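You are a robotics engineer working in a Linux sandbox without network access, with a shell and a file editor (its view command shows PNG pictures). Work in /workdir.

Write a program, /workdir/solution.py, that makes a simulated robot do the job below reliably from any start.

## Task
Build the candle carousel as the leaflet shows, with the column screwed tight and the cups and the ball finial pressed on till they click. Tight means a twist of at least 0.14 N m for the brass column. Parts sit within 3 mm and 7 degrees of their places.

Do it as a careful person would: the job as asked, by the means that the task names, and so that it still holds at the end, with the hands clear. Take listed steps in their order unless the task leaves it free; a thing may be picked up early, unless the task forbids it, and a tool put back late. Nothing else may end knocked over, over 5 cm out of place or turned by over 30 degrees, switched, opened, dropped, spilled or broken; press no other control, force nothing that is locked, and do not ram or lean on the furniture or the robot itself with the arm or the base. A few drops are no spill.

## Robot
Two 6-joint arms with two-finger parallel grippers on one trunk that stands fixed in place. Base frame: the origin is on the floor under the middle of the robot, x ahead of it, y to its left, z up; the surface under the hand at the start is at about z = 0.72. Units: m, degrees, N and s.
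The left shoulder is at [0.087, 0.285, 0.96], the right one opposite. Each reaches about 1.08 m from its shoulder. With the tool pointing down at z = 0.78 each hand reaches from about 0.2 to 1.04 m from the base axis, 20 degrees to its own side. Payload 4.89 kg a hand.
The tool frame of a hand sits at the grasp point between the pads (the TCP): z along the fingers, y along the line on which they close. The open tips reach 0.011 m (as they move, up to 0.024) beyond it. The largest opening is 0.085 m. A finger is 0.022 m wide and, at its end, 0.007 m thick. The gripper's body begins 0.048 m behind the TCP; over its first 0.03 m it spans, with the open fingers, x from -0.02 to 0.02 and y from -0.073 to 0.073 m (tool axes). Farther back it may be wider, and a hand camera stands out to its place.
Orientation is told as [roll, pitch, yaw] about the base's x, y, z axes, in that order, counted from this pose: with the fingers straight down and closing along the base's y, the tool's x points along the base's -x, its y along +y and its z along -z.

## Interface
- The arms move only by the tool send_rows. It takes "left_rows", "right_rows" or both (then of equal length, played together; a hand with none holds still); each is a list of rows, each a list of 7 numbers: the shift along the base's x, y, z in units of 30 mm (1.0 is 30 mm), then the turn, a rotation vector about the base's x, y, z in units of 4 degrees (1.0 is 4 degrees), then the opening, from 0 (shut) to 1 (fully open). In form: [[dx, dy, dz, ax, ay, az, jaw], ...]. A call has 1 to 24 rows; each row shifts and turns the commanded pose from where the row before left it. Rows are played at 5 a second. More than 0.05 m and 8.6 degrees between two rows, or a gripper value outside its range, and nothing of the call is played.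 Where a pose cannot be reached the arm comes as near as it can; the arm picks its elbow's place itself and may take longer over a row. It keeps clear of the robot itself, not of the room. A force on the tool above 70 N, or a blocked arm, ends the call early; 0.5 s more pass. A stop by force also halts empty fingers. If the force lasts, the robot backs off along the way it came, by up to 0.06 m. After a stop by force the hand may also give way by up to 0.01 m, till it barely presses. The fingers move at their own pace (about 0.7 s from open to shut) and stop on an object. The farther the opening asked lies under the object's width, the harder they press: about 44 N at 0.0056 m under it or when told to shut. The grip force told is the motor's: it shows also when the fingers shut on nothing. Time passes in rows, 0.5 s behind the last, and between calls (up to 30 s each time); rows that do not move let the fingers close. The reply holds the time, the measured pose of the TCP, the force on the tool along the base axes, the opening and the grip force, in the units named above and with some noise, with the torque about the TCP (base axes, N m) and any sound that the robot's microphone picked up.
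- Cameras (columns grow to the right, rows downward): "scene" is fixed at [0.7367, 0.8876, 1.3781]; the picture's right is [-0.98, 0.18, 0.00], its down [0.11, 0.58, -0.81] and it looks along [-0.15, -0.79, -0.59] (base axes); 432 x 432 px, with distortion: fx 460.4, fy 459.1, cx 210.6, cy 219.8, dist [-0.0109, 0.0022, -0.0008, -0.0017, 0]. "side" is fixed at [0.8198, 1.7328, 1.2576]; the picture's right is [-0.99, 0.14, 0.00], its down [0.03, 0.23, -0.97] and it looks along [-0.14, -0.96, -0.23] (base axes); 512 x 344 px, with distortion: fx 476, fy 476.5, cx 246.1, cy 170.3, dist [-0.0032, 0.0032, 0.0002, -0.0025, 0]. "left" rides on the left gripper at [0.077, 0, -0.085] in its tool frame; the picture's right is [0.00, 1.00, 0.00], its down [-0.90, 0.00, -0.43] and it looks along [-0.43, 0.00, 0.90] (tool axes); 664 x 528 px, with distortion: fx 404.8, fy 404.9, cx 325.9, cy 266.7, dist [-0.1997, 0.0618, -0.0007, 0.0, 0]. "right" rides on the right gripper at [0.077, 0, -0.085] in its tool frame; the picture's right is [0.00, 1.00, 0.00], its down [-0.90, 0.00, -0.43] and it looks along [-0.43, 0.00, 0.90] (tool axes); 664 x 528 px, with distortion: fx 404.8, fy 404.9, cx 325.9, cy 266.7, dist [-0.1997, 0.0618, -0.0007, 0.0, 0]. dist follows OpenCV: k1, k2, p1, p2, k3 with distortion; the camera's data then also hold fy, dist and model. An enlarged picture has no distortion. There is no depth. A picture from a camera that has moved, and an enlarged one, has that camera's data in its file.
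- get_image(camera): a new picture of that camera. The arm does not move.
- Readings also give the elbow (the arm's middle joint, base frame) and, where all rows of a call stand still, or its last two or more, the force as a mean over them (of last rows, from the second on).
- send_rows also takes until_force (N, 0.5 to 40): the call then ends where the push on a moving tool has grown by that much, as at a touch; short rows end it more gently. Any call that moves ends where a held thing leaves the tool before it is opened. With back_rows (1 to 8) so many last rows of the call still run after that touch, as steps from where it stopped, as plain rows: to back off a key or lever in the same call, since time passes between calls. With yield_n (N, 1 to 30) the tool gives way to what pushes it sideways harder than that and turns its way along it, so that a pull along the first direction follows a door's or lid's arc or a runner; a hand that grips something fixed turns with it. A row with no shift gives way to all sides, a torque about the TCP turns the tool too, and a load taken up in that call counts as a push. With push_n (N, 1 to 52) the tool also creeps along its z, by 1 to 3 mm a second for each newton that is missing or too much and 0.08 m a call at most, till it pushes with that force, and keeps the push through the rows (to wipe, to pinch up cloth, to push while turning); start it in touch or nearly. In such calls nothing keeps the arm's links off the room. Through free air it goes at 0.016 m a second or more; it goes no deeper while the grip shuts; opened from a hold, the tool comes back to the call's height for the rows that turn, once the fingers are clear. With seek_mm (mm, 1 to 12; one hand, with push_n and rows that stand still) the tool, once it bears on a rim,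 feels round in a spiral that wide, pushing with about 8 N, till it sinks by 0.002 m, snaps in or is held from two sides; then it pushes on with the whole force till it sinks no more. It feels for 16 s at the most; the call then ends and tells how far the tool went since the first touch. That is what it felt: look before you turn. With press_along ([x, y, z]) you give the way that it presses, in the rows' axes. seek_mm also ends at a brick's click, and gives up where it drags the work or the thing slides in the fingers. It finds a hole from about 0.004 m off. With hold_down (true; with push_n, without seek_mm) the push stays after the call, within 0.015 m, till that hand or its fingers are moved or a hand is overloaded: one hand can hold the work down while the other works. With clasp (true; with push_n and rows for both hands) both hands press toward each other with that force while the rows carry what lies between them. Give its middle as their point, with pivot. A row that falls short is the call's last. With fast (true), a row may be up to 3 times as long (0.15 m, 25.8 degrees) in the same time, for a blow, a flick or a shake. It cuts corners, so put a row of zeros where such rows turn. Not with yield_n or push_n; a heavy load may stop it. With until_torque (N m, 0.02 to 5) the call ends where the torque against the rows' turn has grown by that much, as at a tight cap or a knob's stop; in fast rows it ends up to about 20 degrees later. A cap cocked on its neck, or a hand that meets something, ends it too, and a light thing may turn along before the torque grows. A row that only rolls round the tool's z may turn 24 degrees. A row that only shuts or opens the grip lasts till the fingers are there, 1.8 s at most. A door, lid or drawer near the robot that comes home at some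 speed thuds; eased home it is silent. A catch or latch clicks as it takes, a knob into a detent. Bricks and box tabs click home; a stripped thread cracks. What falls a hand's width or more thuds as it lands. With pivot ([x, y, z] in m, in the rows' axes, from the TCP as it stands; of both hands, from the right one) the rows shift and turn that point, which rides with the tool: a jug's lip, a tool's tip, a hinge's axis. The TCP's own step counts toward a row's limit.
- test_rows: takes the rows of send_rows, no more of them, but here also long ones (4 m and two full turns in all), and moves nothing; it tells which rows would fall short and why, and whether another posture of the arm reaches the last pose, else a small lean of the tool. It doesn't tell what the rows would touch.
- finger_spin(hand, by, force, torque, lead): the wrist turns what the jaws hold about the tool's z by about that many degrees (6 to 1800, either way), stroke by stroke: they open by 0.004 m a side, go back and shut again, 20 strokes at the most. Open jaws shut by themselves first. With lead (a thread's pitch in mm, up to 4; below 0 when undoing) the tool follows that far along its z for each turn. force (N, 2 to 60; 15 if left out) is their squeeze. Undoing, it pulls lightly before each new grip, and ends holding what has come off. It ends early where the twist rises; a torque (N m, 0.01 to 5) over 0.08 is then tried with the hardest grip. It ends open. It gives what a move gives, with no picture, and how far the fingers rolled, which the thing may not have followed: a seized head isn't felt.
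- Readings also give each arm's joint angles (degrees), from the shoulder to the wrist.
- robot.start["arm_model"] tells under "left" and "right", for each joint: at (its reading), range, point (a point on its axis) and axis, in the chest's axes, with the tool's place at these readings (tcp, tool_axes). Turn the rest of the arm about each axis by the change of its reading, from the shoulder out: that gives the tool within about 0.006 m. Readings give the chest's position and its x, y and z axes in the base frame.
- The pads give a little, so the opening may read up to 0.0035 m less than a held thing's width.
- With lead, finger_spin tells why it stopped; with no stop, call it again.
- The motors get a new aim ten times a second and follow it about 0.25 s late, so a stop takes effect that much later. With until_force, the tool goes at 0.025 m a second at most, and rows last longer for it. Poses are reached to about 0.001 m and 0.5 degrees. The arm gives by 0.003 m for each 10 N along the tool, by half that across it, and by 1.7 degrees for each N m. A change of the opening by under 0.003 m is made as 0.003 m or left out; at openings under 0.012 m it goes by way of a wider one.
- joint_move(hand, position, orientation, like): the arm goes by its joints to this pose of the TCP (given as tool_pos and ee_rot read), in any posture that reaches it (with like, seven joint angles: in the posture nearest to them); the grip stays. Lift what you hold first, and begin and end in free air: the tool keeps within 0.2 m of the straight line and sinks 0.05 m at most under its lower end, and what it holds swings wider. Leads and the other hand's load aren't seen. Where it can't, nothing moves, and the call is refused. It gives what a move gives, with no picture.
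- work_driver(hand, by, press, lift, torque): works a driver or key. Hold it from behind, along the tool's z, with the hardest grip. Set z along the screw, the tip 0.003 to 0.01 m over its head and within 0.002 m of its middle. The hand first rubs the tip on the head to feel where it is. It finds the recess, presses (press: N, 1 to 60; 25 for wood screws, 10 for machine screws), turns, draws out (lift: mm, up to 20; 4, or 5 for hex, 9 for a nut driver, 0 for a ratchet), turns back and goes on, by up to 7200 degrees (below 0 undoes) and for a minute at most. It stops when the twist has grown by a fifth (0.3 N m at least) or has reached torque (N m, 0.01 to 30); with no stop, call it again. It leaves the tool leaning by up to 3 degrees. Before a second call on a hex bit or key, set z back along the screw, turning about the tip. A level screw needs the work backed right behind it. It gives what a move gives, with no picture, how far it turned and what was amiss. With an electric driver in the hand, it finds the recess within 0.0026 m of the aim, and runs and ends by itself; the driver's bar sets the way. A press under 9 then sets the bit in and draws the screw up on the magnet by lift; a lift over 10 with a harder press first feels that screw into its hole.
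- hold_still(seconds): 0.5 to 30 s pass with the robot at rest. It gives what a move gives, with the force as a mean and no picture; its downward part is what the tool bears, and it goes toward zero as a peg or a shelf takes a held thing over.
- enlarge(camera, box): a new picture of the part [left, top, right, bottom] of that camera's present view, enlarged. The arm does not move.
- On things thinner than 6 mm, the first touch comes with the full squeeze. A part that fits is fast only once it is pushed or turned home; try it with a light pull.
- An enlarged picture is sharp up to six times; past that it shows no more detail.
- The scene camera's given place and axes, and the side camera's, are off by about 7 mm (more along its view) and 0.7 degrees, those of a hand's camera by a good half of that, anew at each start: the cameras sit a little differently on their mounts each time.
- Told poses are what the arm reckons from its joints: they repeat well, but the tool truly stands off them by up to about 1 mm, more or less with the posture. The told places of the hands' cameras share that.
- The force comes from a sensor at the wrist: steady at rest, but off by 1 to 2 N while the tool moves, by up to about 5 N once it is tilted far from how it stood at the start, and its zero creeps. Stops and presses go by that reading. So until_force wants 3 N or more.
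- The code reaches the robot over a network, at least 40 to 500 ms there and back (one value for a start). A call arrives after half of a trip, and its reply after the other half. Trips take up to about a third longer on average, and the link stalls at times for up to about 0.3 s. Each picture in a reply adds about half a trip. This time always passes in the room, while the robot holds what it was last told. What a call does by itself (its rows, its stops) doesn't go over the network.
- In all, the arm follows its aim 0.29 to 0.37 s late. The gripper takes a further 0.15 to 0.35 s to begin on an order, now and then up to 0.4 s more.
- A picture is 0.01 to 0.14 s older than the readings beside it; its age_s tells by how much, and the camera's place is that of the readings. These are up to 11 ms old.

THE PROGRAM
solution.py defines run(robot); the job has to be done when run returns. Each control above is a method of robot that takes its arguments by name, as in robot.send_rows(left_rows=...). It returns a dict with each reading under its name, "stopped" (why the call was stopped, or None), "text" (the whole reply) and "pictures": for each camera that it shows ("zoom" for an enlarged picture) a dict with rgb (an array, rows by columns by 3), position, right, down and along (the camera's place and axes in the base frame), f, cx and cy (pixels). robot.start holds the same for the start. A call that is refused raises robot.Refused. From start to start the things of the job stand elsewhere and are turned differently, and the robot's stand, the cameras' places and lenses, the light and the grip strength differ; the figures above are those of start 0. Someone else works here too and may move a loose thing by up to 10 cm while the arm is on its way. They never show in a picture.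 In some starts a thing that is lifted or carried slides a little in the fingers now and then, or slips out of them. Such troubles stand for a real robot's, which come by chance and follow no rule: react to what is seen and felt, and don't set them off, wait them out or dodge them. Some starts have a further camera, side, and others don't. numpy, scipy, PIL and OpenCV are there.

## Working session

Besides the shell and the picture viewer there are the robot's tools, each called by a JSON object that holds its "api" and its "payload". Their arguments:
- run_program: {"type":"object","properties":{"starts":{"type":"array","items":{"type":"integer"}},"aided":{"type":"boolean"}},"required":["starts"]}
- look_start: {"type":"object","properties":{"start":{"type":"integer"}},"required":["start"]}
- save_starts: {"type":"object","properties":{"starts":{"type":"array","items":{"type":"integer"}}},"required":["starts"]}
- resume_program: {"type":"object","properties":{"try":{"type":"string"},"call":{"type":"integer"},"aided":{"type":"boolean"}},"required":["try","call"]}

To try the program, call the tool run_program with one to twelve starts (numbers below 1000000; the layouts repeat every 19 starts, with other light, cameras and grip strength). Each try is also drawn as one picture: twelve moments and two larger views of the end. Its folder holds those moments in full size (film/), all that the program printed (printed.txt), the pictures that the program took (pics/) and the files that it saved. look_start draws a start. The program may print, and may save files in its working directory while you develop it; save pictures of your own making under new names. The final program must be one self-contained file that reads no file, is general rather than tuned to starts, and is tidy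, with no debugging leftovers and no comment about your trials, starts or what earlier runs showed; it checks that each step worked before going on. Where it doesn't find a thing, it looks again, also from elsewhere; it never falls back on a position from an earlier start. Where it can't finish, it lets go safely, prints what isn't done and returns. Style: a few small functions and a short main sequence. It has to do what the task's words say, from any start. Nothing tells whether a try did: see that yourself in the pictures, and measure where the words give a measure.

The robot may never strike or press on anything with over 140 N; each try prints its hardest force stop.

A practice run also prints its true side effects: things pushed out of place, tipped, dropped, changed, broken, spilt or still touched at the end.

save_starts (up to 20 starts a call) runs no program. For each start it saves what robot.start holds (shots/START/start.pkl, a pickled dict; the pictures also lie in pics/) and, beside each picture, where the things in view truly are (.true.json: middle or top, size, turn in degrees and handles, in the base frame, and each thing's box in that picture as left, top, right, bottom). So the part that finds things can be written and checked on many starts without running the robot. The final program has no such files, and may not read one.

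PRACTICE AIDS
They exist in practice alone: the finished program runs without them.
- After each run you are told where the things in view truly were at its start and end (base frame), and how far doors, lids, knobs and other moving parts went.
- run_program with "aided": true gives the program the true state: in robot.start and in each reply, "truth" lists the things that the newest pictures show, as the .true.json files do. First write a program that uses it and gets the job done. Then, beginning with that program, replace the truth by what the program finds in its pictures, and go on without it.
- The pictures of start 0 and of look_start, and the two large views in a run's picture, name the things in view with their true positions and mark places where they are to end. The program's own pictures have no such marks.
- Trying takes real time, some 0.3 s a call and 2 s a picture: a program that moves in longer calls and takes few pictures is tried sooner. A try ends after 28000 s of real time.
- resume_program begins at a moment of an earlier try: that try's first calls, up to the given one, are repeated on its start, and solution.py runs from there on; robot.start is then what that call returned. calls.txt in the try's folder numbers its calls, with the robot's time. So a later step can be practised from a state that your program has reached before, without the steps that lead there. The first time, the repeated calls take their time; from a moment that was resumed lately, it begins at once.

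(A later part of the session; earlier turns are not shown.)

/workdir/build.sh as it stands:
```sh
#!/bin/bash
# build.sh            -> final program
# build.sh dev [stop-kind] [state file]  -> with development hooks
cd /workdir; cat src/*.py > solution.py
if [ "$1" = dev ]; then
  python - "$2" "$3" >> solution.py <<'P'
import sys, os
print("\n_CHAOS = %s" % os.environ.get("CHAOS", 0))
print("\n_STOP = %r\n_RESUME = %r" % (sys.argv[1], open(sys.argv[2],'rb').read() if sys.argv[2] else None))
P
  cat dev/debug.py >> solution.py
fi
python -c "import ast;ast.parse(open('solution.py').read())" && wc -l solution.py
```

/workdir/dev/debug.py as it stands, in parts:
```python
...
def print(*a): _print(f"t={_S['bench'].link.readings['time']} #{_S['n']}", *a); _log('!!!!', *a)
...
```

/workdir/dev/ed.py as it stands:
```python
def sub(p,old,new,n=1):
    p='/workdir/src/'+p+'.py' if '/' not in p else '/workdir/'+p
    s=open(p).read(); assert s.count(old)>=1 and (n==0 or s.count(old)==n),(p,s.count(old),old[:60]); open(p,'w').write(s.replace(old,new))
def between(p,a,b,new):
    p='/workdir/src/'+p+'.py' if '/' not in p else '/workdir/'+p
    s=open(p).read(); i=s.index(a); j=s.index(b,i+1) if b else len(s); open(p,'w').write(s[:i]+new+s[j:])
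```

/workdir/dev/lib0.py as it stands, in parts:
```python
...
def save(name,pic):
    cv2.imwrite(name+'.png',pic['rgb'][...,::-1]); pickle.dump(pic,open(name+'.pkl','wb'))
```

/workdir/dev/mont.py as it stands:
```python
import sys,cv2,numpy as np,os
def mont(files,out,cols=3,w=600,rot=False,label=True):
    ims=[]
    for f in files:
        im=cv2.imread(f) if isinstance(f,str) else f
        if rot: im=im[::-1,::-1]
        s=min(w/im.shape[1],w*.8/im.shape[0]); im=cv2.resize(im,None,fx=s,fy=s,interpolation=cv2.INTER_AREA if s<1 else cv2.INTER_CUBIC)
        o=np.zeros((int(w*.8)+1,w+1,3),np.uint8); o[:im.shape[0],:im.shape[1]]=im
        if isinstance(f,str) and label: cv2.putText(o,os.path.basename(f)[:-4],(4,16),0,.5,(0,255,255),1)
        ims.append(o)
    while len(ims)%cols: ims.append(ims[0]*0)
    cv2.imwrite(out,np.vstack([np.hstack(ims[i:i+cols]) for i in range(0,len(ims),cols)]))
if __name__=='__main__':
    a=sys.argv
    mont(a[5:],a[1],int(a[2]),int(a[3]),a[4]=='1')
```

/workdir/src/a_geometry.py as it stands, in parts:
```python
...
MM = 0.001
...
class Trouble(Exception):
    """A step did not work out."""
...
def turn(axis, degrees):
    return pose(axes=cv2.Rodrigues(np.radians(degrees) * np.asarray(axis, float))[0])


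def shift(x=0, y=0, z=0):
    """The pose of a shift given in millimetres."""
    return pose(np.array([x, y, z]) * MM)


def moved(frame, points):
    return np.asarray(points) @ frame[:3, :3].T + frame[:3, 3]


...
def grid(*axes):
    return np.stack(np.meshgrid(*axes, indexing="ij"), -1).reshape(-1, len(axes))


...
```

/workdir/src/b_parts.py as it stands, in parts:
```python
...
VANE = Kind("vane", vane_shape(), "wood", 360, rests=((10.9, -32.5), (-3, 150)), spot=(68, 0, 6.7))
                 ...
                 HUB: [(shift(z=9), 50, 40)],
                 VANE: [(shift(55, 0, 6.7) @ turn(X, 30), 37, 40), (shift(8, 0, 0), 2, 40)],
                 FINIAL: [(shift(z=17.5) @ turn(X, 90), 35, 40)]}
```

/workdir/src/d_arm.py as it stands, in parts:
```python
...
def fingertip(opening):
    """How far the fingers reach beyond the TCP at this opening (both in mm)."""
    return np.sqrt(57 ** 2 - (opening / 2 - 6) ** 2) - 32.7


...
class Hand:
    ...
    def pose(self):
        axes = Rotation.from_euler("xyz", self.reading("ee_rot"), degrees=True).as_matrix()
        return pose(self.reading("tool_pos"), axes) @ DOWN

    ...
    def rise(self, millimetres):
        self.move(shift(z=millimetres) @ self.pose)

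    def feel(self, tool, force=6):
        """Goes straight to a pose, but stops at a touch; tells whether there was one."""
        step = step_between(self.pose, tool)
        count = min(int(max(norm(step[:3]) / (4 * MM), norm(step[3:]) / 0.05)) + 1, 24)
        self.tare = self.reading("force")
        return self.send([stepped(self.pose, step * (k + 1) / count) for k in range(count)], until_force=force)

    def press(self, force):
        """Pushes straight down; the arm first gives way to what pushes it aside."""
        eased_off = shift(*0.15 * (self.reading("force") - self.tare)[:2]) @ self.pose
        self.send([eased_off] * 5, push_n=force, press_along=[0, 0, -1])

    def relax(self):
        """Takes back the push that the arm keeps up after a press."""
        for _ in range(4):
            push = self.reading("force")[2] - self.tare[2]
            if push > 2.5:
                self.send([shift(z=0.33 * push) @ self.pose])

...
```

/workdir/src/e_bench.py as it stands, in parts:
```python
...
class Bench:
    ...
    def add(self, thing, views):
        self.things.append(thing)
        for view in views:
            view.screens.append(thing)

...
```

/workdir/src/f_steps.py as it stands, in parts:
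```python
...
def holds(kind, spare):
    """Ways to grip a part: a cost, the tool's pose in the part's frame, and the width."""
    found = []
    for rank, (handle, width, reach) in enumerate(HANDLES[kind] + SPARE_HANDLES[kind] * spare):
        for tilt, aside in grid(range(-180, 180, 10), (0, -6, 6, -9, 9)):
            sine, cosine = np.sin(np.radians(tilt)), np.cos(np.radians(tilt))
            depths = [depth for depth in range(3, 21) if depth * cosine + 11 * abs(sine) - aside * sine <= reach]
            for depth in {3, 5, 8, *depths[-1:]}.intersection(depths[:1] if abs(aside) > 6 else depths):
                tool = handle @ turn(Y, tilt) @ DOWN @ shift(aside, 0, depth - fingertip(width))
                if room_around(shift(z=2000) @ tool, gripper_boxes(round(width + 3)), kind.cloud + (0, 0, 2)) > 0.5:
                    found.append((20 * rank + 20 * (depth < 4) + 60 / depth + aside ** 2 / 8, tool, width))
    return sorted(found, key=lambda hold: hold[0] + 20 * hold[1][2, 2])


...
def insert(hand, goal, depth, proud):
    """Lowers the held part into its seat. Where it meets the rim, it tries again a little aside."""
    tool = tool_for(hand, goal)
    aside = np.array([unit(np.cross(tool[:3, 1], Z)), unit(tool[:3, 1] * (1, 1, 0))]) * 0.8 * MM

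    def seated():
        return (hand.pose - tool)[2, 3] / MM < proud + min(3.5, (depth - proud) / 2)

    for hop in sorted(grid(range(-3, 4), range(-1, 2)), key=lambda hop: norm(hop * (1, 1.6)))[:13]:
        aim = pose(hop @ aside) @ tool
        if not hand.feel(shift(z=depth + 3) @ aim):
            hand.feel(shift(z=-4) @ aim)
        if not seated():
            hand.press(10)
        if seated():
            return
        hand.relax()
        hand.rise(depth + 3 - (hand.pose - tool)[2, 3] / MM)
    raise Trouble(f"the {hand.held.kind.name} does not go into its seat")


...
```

View /workdir/runs/022_start57/film.png

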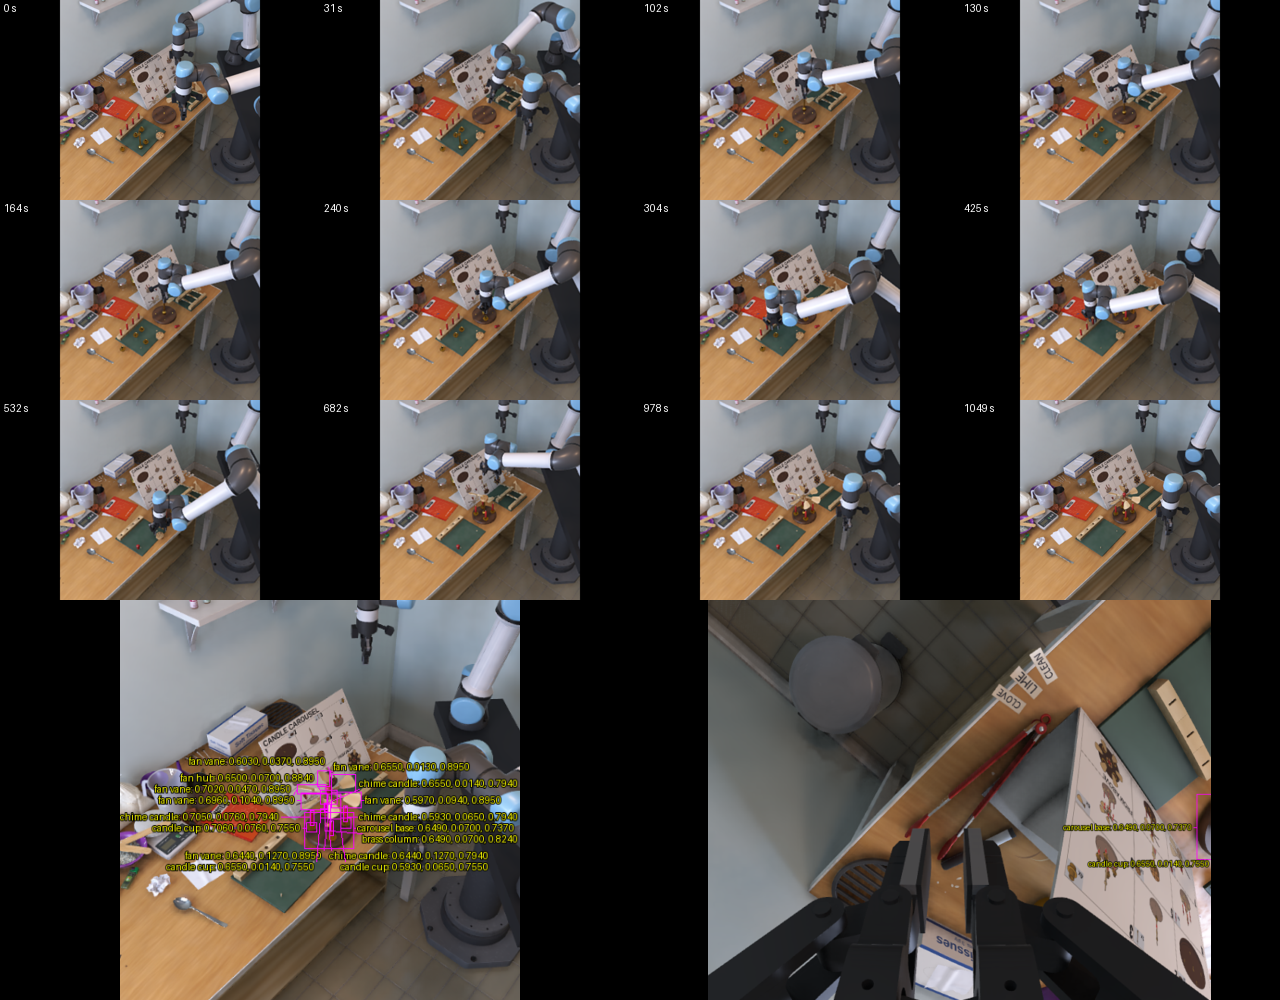

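```bash
cd /workdir; sed -n '202,207p;262,267p;321,330p;361,377p' runs/022_start57/log.txt | cut -c1-210; sed -n '279,284p;308,313p' runs/022_start57/calls.txt | cut -c1-200; ls runs/022_start57/ | grep -i "^o0[5-7]" | tr '\n' ' '
```

```text
== vane call 278 t=581.3 cpu=72
  pick vane cost 100 left at [597.36 -71.41 728.2 ] part tilt 37 doubt 2 tool tilt 7 hold tilt 31 lean 0 cpu=81
   v63 vane a=0.67 d=[0.55 0.39 0.58] r=[ 0.37  0.7  -0.36] at=[533.17 -88.39 741.98] 0.0s
    #282 t=598.3 {'until_force': 6} p=[0.5875, -0.0725, 0.7525] F=[0.0, -0.1, -0.9] Tz=-0.01 w=0.0448  
!!!! Trouble: the fingers missed the vane.
   v69 hub a=0.44 d=[0.67 0.06 0.  ] r=[-0.    0.    1.53] at=[649.58  70.72 875.  ] 1.3s
== vane call 307 t=687.2 cpu=134
  pick vane cost 93 left at [596.41 -75.   729.49] part tilt 38 doubt 2 tool tilt 15 hold tilt 41 lean 0 cpu=143
   v73 vane a=0.65 d=[ 0.16  0.26 -0.76] r=[ 0.29  0.24 -0.28] at=[532.78 -95.28 742.04] 0.0s
    #311 t=704.0 {'until_force': 6} p=[0.5861, -0.0763, 0.7507] F=[-0.7, -0.5, 0.3] Tz=0.02 w=0.0448  
!!!! Trouble: the fingers missed the vane.
    #313 t=707.6 {} p=[0.5857, -0.0755, 0.7579] F=[-0.2, 0.0, 3.7] Tz=0.03 w=0.0  row 1 (left hand): the held thing left the tool
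== vane call 336 t=794.3 cpu=186
  pick vane cost 67 left at [606.08 -90.22 729.28] part tilt 39 doubt 2 tool tilt 27 hold tilt 10 lean 10 cpu=188
   v83 vane a=0.64 d=[ 0.55  0.35 -0.32] r=[ 0.36  0.36 -0.17] at=[ 542.64 -110.19  741.62] 0.0s
    #340 t=805.5 {'until_force': 6} p=[0.5644, -0.0892, 0.7618] F=[0.4, -0.6, -1.0] Tz=-0.01 w=0.0143  
   v84 vane a=0.54 d=[0.21 0.19 0.3 ] r=[-0.01  0.15 -0.08] at=[657.31  76.59 929.23] 0.0s
   v85 hub a=0.51 d=[ 0.18 -0.68  0.01] r=[-0.    0.    0.59] at=[649.62  71.07 875.01] 1.7s
    #346 t=819.0 {'until_force': 6} p=[0.6734, 0.0883, 0.9403] F=[-0.3, -0.2, -0.1] Tz=0.01 w=0.0018  
    #347 t=821.1 {'until_force': 6} p=[0.6731, 0.0884, 0.9242] F=[-0.3, -0.2, 1.2] Tz=0.02 w=0.0018  row 6 (left hand): touch
  inserted, left [-0.13  0.25  0.11] calls 2
   v86 vane a=0.55 d=[-0.74 -0.01 -0.03] r=[0.06 0.44 0.  ] at=[656.49  76.64 893.25] 0.0s
== vane call 394 t=916.4 cpu=199
  pick vane cost 91 right at [ 381.5 -186.4  726.3] part tilt 34 doubt 0.3 tool tilt 17 hold tilt 0 lean 20 cpu=202
   v99 vane a=0.56 d=[0.41 0.48 0.06] r=[ 0.04 -0.07 -0.15] at=[ 395.6  -252.47  733.62] 0.0s
    #399 t=933.4 {'until_force': 6} p=[0.3837, -0.2264, 0.7573] F=[-1.2, -1.0, 1.0] Tz=0.07 w=0.014  
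   v100 vane a=0.53 d=[-1.25 -0.09 -0.68] r=[ 0.09 -1.39 -0.38] at=[640.52  75.31 928.55] 0.1s
   v101 hub a=0.55 d=[ 0.06 -0.21  0.01] r=[-0.    0.   -0.25] at=[649.63  70.76 875.02] 0.1s
    #406 t=948.6 {'until_force': 6} p=[0.6202, 0.0839, 0.9393] F=[-0.6, -0.4, 0.3] Tz=0.0 w=0.0018  
    #407 t=950.2 {'until_force': 6} p=[0.6202, 0.0841, 0.9334] F=[-0.8, -0.3, 0.5] Tz=0.0 w=0.0018  row 4 (right hand): touch
    #408 t=952.2 {'push_n': 10} p=[0.6201, 0.0842, 0.9282] F=[-0.8, 0.3, 0.7] Tz=-0.01 w=0.0018  
    #410 t=954.9 {'until_force': 6} p=[0.621, 0.0829, 0.9385] F=[-0.2, 0.3, -0.5] Tz=-0.01 w=0.0018  
    #411 t=956.4 {'until_force': 6} p=[0.621, 0.0833, 0.9347] F=[-1.1, -0.4, 1.4] Tz=-0.01 w=0.0018  row 4 (right hand): touch
    #412 t=958.3 {'push_n': 10} p=[0.621, 0.0832, 0.9346] F=[-1.7, 0.1, 9.9] Tz=-0.02 w=0.0018  
    #416 t=963.1 {'until_force': 6} p=[0.6201, 0.0833, 0.9388] F=[-0.6, -0.2, -0.3] Tz=-0.01 w=0.0018  
    #417 t=965.3 {'until_force': 6} p=[0.6193, 0.084, 0.9213] F=[-0.9, 0.5, 1.3] Tz=-0.01 w=0.0018  row 5 (right hand): touch
  inserted, left [-1.1   0.6  -1.75] calls 12
!!!! insert vane calls 12
   v102 vane a=0.55 d=[ 0.53 -0.04 -0.02] r=[-0.05 -0.69 -0.15] at=[641.49  74.41 893.54] 0.0s
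279 593.5 s send_rows
280 593.8 s enlarge
281 595.6 s send_rows
282 598.3 s send_rows
283 600.2 s send_rows
284 601.5 s send_rows
308 699.2 s send_rows
309 699.6 s enlarge
310 701.3 s send_rows
311 704.0 s send_rows
312 705.9 s send_rows
313 707.6 s send_rows
o050_candle.jpg o051_cup.jpg o052_candle.jpg o053_finial.jpg o054_finial.jpg o055_hub.jpg o056_hub.jpg o057_column.jpg o058_hub.jpg o059_vane.jpg o060_vane.jpg o061_hub.jpg o062_vane.jpg o063_vane.jpg o064_vane.jpg o065_vane.jpg o066_vane.jpg o067_finial.jpg o069_candle.jpg o069_hub.jpg o069_vane.jpg o070_candle.jpg o070_hub.jpg o070_vane.jpg o073_vane.jpg o074_vane.jpg o075_vane.jpg o076_finial.jpg o076_vane.jpg o079_candle.jpg o079_hub.jpg o079_vane.jpg 
```

```bash
cd /workdir; cp solution.py /tmp/sol_keep.py; cat > solution.py <<'P'
import numpy as np
from PIL import Image
def run(robot):
    s=robot.start
    print({k:v for k,v in s.items() if k.startswith('left') and 'joint' not in k}, s.get('text','')[:300])
    r=robot.get_image(camera='left'); Image.fromarray(r['pictures']['left']['rgb']).save('a.png')
    r=robot.enlarge(camera='left',box=[180,200,480,440]); Image.fromarray(r['pictures']['zoom']['rgb']).save('b.png')
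P
```

```text
(no output)
```

{"api": "resume_program", "payload": {"try": "022_start57", "call": 283}}

```text
start 57: the program ran to its end; ended at 602 s after 2 calls; force stops 0; side effects: spin vane3 is still touched; picture: runs/023_start57/film.png
truly, at the start (base frame, m): carousel base middle [0.65, 0.071, 0.737], turned -134.0 degrees; chime candle middle [0.927, 0.238, 0.771], turned -130.0 degrees; chime candle middle [0.891, 0.196, 0.771], turned -130.0 degrees; chime candle middle [0.855, 0.153, 0.771], turned -130.0 degrees; chime candle middle [0.818, 0.11, 0.771], turned -130.0 degrees; fan hub middle [0.689, 0.253, 0.737], turned -55.0 degrees; fan vane middle [0.481, -0.019, 0.752], turned -45.0 degrees; fan vane middle [0.438, -0.063, 0.752], turned -45.0 degrees; fan vane middle [0.394, -0.107, 0.752], turned -45.0 degrees; fan vane middle [0.578, -0.078, 0.731], turned 11.0 degrees; fan vane middle [0.387, -0.206, 0.727], turned 98.0 degrees; fan vane middle [0.473, -0.186, 0.752], turned -45.0 degrees; brass column middle [0.81, 0.33, 0.812], turned -130.0 degrees; candle cup middle [0.918, 0.336, 0.735], turned 137.0 degrees; candle cup middle [0.839, 0.24, 0.743], turned -130.0 degrees; candle cup middle [0.802, 0.198, 0.743], turned -130.0 degrees
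truly, at the end (base frame, m): carousel base middle [0.649, 0.071, 0.737], turned -129.0 degrees; chime candle middle [0.593, 0.065, 0.794], turned -114.0 degrees; chime candle middle [0.655, 0.014, 0.794], turned -129.0 degrees; chime candle middle [0.705, 0.076, 0.794], turned -174.0 degrees; chime candle middle [0.644, 0.127, 0.794], turned -145.0 degrees; fan hub middle [0.65, 0.071, 0.884], turned -84.0 degrees; fan vane middle [0.702, 0.047, 0.894], turned -24.0 degrees; fan vane middle [0.438, -0.063, 0.752], turned -45.0 degrees; fan vane middle [0.394, -0.107, 0.752], turned -45.0 degrees; fan vane middle [0.578, -0.08, 0.731], turned 12.0 degrees; fan vane middle [0.387, -0.206, 0.727], turned 98.0 degrees; fan vane middle [0.473, -0.186, 0.752], turned -45.0 degrees; brass column middle [0.649, 0.071, 0.824], turned -160.0 degrees; candle cup middle [0.593, 0.065, 0.755], turned 111.0 degrees; candle cup middle [0.706, 0.076, 0.755], turned -169.0 degrees; candle cup middle [0.655, 0.014, 0.755], turned 144.0 degrees
{'left_tool_pos': [0.5886, -0.0724, 0.7576], 'left_ee_rot': [-3.7, 6.1, 12.5], 'left_force': [0.8, 1.3, 9.0], 'left_mean force': [0.26, 0.84, 5.34], 'left_ft_torque': [-0.05, 0.13, -0.03], 'left_width': 0.0, 'left_gripper_force': 32.7, 'left_elbow': [0.3249, 0.2589, 1.2509]} time: 600.2
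left_tool_pos: [0.5886, -0.0724, 0.7576]
left_ee_rot: [-3.7, 6.1, 12.5]
left_force: [0.8, 1.3, 9.0]
left_mean force: [0.26, 0.84, 5.34]
left_ft_torque: [-0.05, 0.13, -0.03]
left_width: 0.0
left_gripper_force: 32.7
left_joint angles: [30.0, 46.9, 0.0, 82.7, 127.5, 83.2, 42.5]
left_elbow:
```

```bash
cd /workdir; cp /tmp/sol_keep.py solution.py; python - <<'P'
import cv2,numpy as np
a=cv2.imread('runs/022_start57/o063_vane.jpg'); b=cv2.imread('runs/023_start57/b.png'); 
h=480; f=lambda i:cv2.resize(i,(int(i.shape[1]*h/i.shape[0]),h))
cv2.imwrite('v/a.png',np.hstack([f(a),f(b)]))
P
```

```text
(no output)
```

View /workdir/v/a.png

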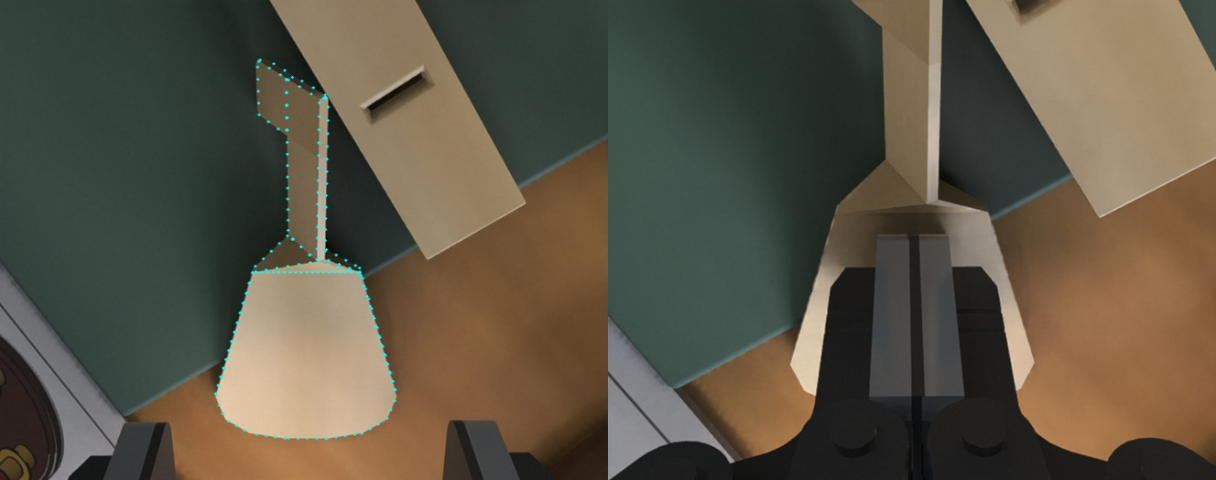

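```bash
cd /workdir; cat dev/common.py | head -60; cat > dev/t.py <<'P'
exec(open('/workdir/dev/common.py').read())
for n,tp in ((63,(0.5875,-0.0725,0.7525)),(73,(0.5861,-0.0763,0.7507))):
    d=pickle.load(open(f'runs/022_start57/view{n:03d}.pkl','rb'))
    v=[p for k,p in d['screens'] if k=='vane']; tool=pose(tp,d['tool'][:3,:3])
    p=min(v,key=lambda p:norm(moved(p,VANE.spot)-tp))
    edge=moved(turn(X,30),[(x,s*(12+(x-42)*11.1/38),0) for s in(-1,1) for x in(44,55,66,80)])+(0,0,6.67)
    print((moved(inv(tool)@p,edge*MM)/MM).round(1), fingertip(44.8),fingertip(38), (moved(p,edge*MM)[:,2]*1e3).round(1))
P
OMP_NUM_THREADS=1 python dev/t.py
```

```text
import sys,pickle,glob,os
sys.path.insert(0,'/workdir/dev')
for _f in sorted(glob.glob('/workdir/src/*.py')): exec(compile(open(_f).read(),_f,'exec'))
from ortho0 import L,frame
from mont import mont
np.set_printoptions(precision=3,suppress=True,linewidth=170)
def overlay(view,things,k=1.,step=2):
    im=cv2.resize(view.rgb[...,::-1],None,fx=k,fy=k,interpolation=cv2.INTER_CUBIC)
    for t in things:
        for p in view.edges(t,t.place)[1][::step]:
            cv2.circle(im,tuple(((p+.5)*k*16-8).astype(int)),14,(255,255,0),-1,cv2.LINE_AA,4)
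    return im
KN={k.name:k for k in (*KIT,BASE,VANE_TRAY,PARTS_TRAY,LEAFLET)}
def LV(run,n):
    d=pickle.load(open(f'/workdir/runs/{run}/view{n:03d}.pkl','rb'))
    things=[Thing(KN[k],p) for k,p in d['screens']]
    v=View(dict(rgb=cv2.imdecode(d['rgb'],1),f=d['f'],cx=d['cx'],cy=d['cy']),d['camera'],[Thing(gripper_kind(round(d['width'])),d['tool']),*things])
    v.tool=d['tool']; v.things=things; v.side=d['side']
    return v
def of(v,kind): return [t for t in v.things if t.kind is kind]
def desc(p): return np.r_[p[:3,3]*1e3, heading(p[:3,0]), angle(p[:3,2],Z)].round(2)
class FakeBench(Bench):
    def __init__(self,run,state=None):
        state=state or sorted(glob.glob(f'/workdir/runs/{run}/state*.pkl'))[0]
        s=pickle.load(open(state if '/' in str(state) else f'/workdir/runs/{run}/state{state:04d}.pkl','rb'))
        self.frame=s['frame']; self.s=s
        self.things=[Thing(KN[d[0]],d[1]) for d in s['things']]
        for t,d in zip(self.things,s['things']): t.host,t.doubt,t.fast=None if d[2] is None else self.things[d[2]],d[3],d[4]
        self.base=self.all(BASE)[0]
        self.hands=[]
        for side,d in zip(HANDS,s['hands']):
            h=Hand.__new__(Hand); h.side=side; h.arm=Arm(side,np.array([0,0,.96])); h.held=None
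            h.mount,h.mount_error,h.opening,h.lens,h.picture_size=d
            h.link=type('L',(),{})(); h.link.readings={side+'_joint angles':list(np.insert(PARKED,2,0))}
            self.hands.append(h)
        self.active=self.hands[s['active']]
def sweep_views(run,b,ns,correct=True):
    views=[LV(run,n) for n in ns]
    for v in views:
        if correct: v.camera=v.camera@b.hands[HANDS.index(v.side)].mount_error
        v.screens[1:]=b.things
    return views
def surveys(run):
    """(first view number of the sweep, state call before it) for every survey in a run's log."""
    import re
    out=[]; last=None; call=None
    L=open(f'/workdir/runs/{run}/log.txt').read().split('\n'); trouble=False
    for l in L:
        m=re.match(r'== .* call (\d+)',l)
        if m and os.path.exists(f'/workdir/runs/{run}/state{int(m[1]):04d}.pkl'): call=int(m[1])
        if l.startswith('!!!! Trouble'): trouble=True
        m=re.match(r'   v(\d+) (base|hub)',l)
        if m and trouble and call: out.append((int(m[1])-5,call)); trouble=False
    return out
[[ 11.5 -12.2  19.1]
 [  0.6 -15.4  21. ]
 [-10.2 -18.6  22.8]
 [-24.  -22.7  25.2]
 [ 11.5  13.   19.2]
 [  0.7  16.2  21.1]
 [-10.1  19.4  23. ]
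 [-23.9  23.5  25.5]] 21.889742626248015 22.79774770204643 [735.4 732.7 730.  726.6 733.7 730.5 727.4 723.4]
[[ 16.1 -12.5  11.2]
 [  6.6 -15.7  16.7]
 [ -3.  -18.9  22.2]
 [-15.1 -23.   29.2]
 [ 16.   12.7  11.1]
 [  6.5  15.9  16.6]
 [ -3.1  19.1  22.1]
 [-15.2  23.2  29.1]] 21.889742626248015 22.79774770204643 [737.  734.2 731.5 728.  735.  731.8 728.5 724.4]
```

```bash
cd /workdir; PYTHONPATH=dev python - <<'P'
from ed import *
sub('b_parts','''VANE: [(shift(55, 0, 6.7) @ turn(X, 30), 37, 40), (shift(8, 0, 0), 2, 40)],''',
'''VANE: [(shift(57, 0, 6.7) @ turn(X, 30), 33, 40), (shift(65, 0, 6.7) @ turn(X, 30), 37.5, 40),
                        (shift(8, 0, 0), 2, 40)],''')
sub('f_steps','depths[:1] if abs(aside) > 6 else depths','depths[:3] if abs(aside) > 6 else depths')
between('f_steps','    def seated():','    raise Trouble(f"the {hand.held.kind.name} does not go','''    def height():
        return (hand.pose - tool)[2, 3] / MM

    seated = proud + min(3.5, (depth - proud) / 2)
    for hop in sorted(grid(range(-3, 4), range(-1, 2)), key=lambda hop: norm(hop * (1, 1.6)))[:13]:
        aim, before = pose(hop @ aside) @ tool, np.inf
        if not hand.feel(shift(z=depth + 3) @ aim):
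            hand.feel(shift(z=-4) @ aim)
        while seated <= height() < before - 2:
            before = height()
            hand.press(10)
        if height() < seated:
            return
        hand.relax()
        hand.rise(depth + 3 - height())
''')
P
cat dev/ed.py; grep -n "def insert" -A24 src/f_steps.py; cat > dev/t.py <<'P'
exec(open('/workdir/dev/common.py').read())
for c,t,w in holds(VANE,True):
    if w>5:
        h=inv(shift(0,0,6.7)@turn(X,30))@t@shift(z=fingertip(w))
        if h[2,2]<-0.8: print(round(c),w,(h[:3,3]*1e3).round(1),round(np.degrees(np.arcsin(h[0,2]))))
P
OMP_NUM_THREADS=1 python dev/t.py | head -60
```

```text
def sub(p,old,new,n=1):
    p='/workdir/src/'+p+'.py' if '/' not in p else '/workdir/'+p
    s=open(p).read(); assert s.count(old)>=1 and (n==0 or s.count(old)==n),(p,s.count(old),old[:60]); open(p,'w').write(s.replace(old,new))
def between(p,a,b,new):
    p='/workdir/src/'+p+'.py' if '/' not in p else '/workdir/'+p
    s=open(p).read(); i=s.index(a); j=s.index(b,i+1) if b else len(s); open(p,'w').write(s[:i]+new+s[j:])
249:def insert(hand, goal, depth, proud):
250-    """Lowers the held part into its seat. Where it meets the rim, it tries again a little aside."""
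251-    tool = tool_for(hand, goal)
252-    aside = np.array([unit(np.cross(tool[:3, 1], Z)), unit(tool[:3, 1] * (1, 1, 0))]) * 0.8 * MM
253-
254-    def height():
255-        return (hand.pose - tool)[2, 3] / MM
256-
257-    seated = proud + min(3.5, (depth - proud) / 2)
258-    for hop in sorted(grid(range(-3, 4), range(-1, 2)), key=lambda hop: norm(hop * (1, 1.6)))[:13]:
259-        aim, before = pose(hop @ aside) @ tool, np.inf
260-        if not hand.feel(shift(z=depth + 3) @ aim):
261-            hand.feel(shift(z=-4) @ aim)
262-        while seated <= height() < before - 2:
263-            before = height()
264-            hand.press(10)
265-        if height() < seated:
266-            return
267-        hand.relax()
268-        hand.rise(depth + 3 - height())
269-    raise Trouble(f"the {hand.held.kind.name} does not go into its seat")
270-
271-
272-def place_part(bench, kind):
273-    """Brings one part of a kind to an open seat, and looks whether it stays there."""
42 33 [48.  0. -5.] 0
42 33 [49.   0.  -6.5] 10
42 33 [47.3  0.  -3.4] -10
42 33 [50.3 -0.  -7.8] 20
42 33 [46.8  0.  -1.6] -20
42 33 [51.7  0.  -8.8] 30
42 33 [46.7 -0.   0.2] -30
62 37.5 [56. -0. -5.] 0
62 37.5 [57.  -0.  -6.5] 10
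62 37.5 [55.3  0.  -3.4] -10
62 37.5 [58.3  0.  -7.8] 20
62 37.5 [54.8  0.  -1.6] -20
70 33 [48.  0. -3.] 0
70 33 [48.7  0.  -4.5] 10
70 33 [47.6  0.  -1.4] -10
70 33 [49.6 -0.  -5.9] 20
70 33 [47.5  0.   0.3] -20
70 33 [50.7  0.  -7.1] 30
70 33 [47.7 -0.   1.9] -30
90 37.5 [56.  0. -3.] 0
90 37.5 [56.7  0.  -4.5] 10
90 37.5 [55.6  0.  -1.4] -10
90 37.5 [57.6 -0.  -5.9] 20
90 37.5 [55.5  0.   0.3] -20
```

```bash
cd /workdir; cat > dev/names.py <<'P'
import ast,builtins,sys
src=open('/workdir/solution.py').read(); t=ast.parse(src)
names=set(dir(builtins))
for n in ast.walk(t):
    if isinstance(n,(ast.FunctionDef,ast.ClassDef)): names.add(n.name)
    elif isinstance(n,ast.Name) and isinstance(n.ctx,ast.Store): names.add(n.id)
    elif isinstance(n,ast.arg): names.add(n.arg)
    elif isinstance(n,ast.alias): names.add((n.asname or n.name).split('.')[0])
    elif isinstance(n,ast.ExceptHandler) and n.name: names.add(n.name)
bad={n.id for n in ast.walk(t) if isinstance(n,ast.Name) and isinstance(n.ctx,ast.Load)}-names
if bad: print('UNDEFINED',bad)
P
echo 'python dev/names.py' >> build.sh; ./build.sh dev finial runs/022_start57/state0278.pkl
```

```text
1806 solution.py
```

{"api": "resume_program", "payload": {"try": "022_start57", "call": 278}}

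```text
start 57: the program ran to its end; ended at 788 s after 88 calls; force stops 0; side effects: none; picture: runs/024_start57/film.png
truly, at the start (base frame, m): carousel base middle [0.65, 0.071, 0.737], turned -134.0 degrees; chime candle middle [0.927, 0.238, 0.771], turned -130.0 degrees; chime candle middle [0.891, 0.196, 0.771], turned -130.0 degrees; chime candle middle [0.855, 0.153, 0.771], turned -130.0 degrees; chime candle middle [0.818, 0.11, 0.771], turned -130.0 degrees; fan hub middle [0.689, 0.253, 0.737], turned -55.0 degrees; fan vane middle [0.481, -0.019, 0.752], turned -45.0 degrees; fan vane middle [0.438, -0.063, 0.752], turned -45.0 degrees; fan vane middle [0.394, -0.107, 0.752], turned -45.0 degrees; fan vane middle [0.578, -0.078, 0.731], turned 11.0 degrees; fan vane middle [0.387, -0.206, 0.727], turned 98.0 degrees; fan vane middle [0.473, -0.186, 0.752], turned -45.0 degrees; brass column middle [0.81, 0.33, 0.812], turned -130.0 degrees; candle cup middle [0.918, 0.336, 0.735], turned 137.0 degrees; candle cup middle [0.839, 0.24, 0.743], turned -130.0 degrees; candle cup middle [0.802, 0.198, 0.743], turned -130.0 degrees
truly, at the end (base frame, m): carousel base middle [0.649, 0.071, 0.737], turned -129.0 degrees; chime candle middle [0.593, 0.065, 0.794], turned -114.0 degrees; chime candle middle [0.655, 0.014, 0.794], turned -129.0 degrees; chime candle middle [0.705, 0.076, 0.794], turned -174.0 degrees; chime candle middle [0.644, 0.127, 0.794], turned -145.0 degrees; fan hub middle [0.649, 0.07, 0.884], turned -82.0 degrees; fan vane middle [0.702, 0.048, 0.895], turned -22.0 degrees; fan vane middle [0.604, 0.035, 0.895], turned -142.0 degrees; fan vane middle [0.642, 0.127, 0.895], turned 98.0 degrees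; fan vane middle [0.596, 0.092, 0.895], turned 158.0 degrees; fan vane middle [0.657, 0.014, 0.895], turned -82.0 degrees; fan vane middle [0.695, 0.105, 0.895], turned 38.0 degrees; brass column middle [0.649, 0.071, 0.824], turned -160.0 degrees; candle cup middle [0.593, 0.065, 0.755], turned 111.0 degrees; candle cup middle [0.706, 0.076, 0.755], turned -169.0 degrees; candle cup middle [0.655, 0.014, 0.755], turned 144.0 degrees
```

```bash
cd /workdir; head -32 runs/024_start57/log.txt | cut -c1-190; grep "pick\|insert" runs/024_start57/log.txt | cut -c1-150 | tail -8
```

```text
== vane call 278 t=581.6 cpu=1
  pick vane cost 115 left at [597.36 -71.41 728.2 ] part tilt 37 doubt 2 tool tilt 16 hold tilt 30 lean 0 cpu=10
   v63 vane a=0.69 d=[0.41 0.11 0.87] r=[ 0.3   0.7  -0.31] at=[533.04 -88.69 742.28] 0.0s
    #282 t=599.3 {'until_force': 6} p=[0.5841, -0.0726, 0.7538] F=[0.0, -0.5, -1.6] Tz=-0.04 w=0.0409  
   v64 vane a=0.56 d=[-0.27  0.19 -0.13] r=[-0.16  0.05 -0.09] at=[804.49 218.03 776.42] 0.0s
    #288 t=615.8 {'until_force': 4} p=[0.7648, 0.2509, 0.7581] F=[-0.5, 0.2, 0.8] Tz=0.01 w=0.0336  row 10 (left hand): touch
== vane call 290 t=619.0 cpu=11
  pick vane cost 43 left at [ 408.14 -121.37  755.37] part tilt 3 doubt 0.3 tool tilt 3 hold tilt 0 lean 0 cpu=14
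   v65 vane a=0.64 d=[0.43 1.37 0.01] r=[ 0.16 -0.05 -0.09] at=[359.87 -72.19 752.1 ] 0.0s
    #295 t=634.6 {'until_force': 6} p=[0.3726, -0.0858, 0.7815] F=[-0.3, -0.2, -0.8] Tz=-0.02 w=0.0143  
   v66 vane a=0.54 d=[-0.11  0.01  0.01] r=[-0.2  -0.46 -0.13] at=[647.62  80.93 929.43] 0.0s
   v67 hub a=0.53 d=[-0.13 -0.04  0.01] r=[-0.    0.    0.17] at=[649.49  71.31 875.04] 0.1s
    #302 t=649.8 {'until_force': 6} p=[0.6467, 0.0976, 0.9385] F=[-0.6, -1.2, -0.5] Tz=0.0 w=0.0018  
    #303 t=651.8 {'until_force': 6} p=[0.6465, 0.0978, 0.9239] F=[-0.1, 0.1, 0.1] Tz=-0.01 w=0.0018  row 5 (left hand): touch
  inserted, left [0.09 0.12 0.52] calls 2
   v68 vane a=0.58 d=[-0.55  0.2  -1.22] r=[-2.26 -0.09  0.21] at=[648.08  80.83 893.7 ] 0.2s
== vane call 306 t=655.0 cpu=15
  pick vane cost 43 left at [451.76 -77.55 755.37] part tilt 3 doubt 0.3 tool tilt 3 hold tilt 0 lean 0 cpu=16
   v69 vane a=0.63 d=[ 0.59  1.04 -0.01] r=[0.25 0.   0.06] at=[403.69 -28.66 752.15] 0.0s
    #310 t=666.8 {'until_force': 6} p=[0.4176, -0.0414, 0.7815] F=[-0.4, 0.1, -0.4] Tz=-0.01 w=0.014  
   v70 vane a=0.63 d=[0.29 0.07 0.05] r=[ 0.06 -0.73 -0.12] at=[641.78  65.22 929.5 ] 0.0s
   v71 hub a=0.55 d=[-0.12 -0.02  0.  ] r=[ 0.   -0.   -0.07] at=[649.37  71.29 875.04] 0.1s
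    #316 t=678.6 {'until_force': 6} p=[0.6275, 0.0555, 0.9389] F=[-0.6, -0.3, 0.0] Tz=0.0 w=0.0018  
    #317 t=680.7 {'until_force': 6} p=[0.6276, 0.0558, 0.9238] F=[-0.6, -0.4, 0.5] Tz=0.0 w=0.0018  row 5 (left hand): touch
  inserted, left [0.06 0.53 0.25] calls 2
   v72 vane a=0.61 d=[-0.43  0.23 -0.07] r=[ 1.33 -1.96  0.1 ] at=[641.36  66.04 894.94] 0.0s
== vane call 320 t=683.9 cpu=17
  pick vane cost 45 left at [ 488.41 -199.68  755.36] part tilt 3 doubt 0.3 tool tilt 3 hold tilt 0 lean 0 cpu=18
   v73 vane a=0.61 d=[-0.36  0.37 -0.01] r=[0.23 0.12 0.02] at=[ 439.42 -151.43  752.2 ] 0.0s
    #324 t=694.3 {'until_force': 6} p=[0.457, -0.1679, 0.782] F=[-0.4, -0.4, -0.6] Tz=-0.04 w=0.014  
   v74 vane a=0.49 d=[-0.39  0.1  -0.01] r=[ 0.1  -0.29 -0.13] at=[657.19  77.36 928.69] 0.4s
   v75 hub a=0.52 d=[-0.12  0.1   0.  ] r=[-0.    0.   -0.36] at=[649.25  71.39 875.04] 0.1s
  pick vane cost 43 left at [451.76 -77.55 755.37] part tilt 3 doubt 0.3 tool tilt 3 hold tilt 0 lean 0 cpu=16
  inserted, left [0.06 0.53 0.25] calls 2
  pick vane cost 45 left at [ 488.41 -199.68  755.36] part tilt 3 doubt 0.3 tool tilt 3 hold tilt 0 lean 0 cpu=18
  inserted, left [0.41 0.49 1.37] calls 2
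  pick vane cost 72 left at [ 381.5 -186.4  726.3] part tilt 34 doubt 0.3 tool tilt 25 hold tilt 0 lean 10 cpu=21
  inserted, left [0.81 0.02 0.5 ] calls 2
  pick vane cost 116 right at [753.95 262.66 734.34] part tilt 34 doubt 1 tool tilt 12 hold tilt 10 lean 20 cpu=25
  inserted, left [ 0.24 -0.17  1.02] calls 2
```

```bash
cd /workdir; ./build.sh dev none
```

```text
1806 solution.py
```

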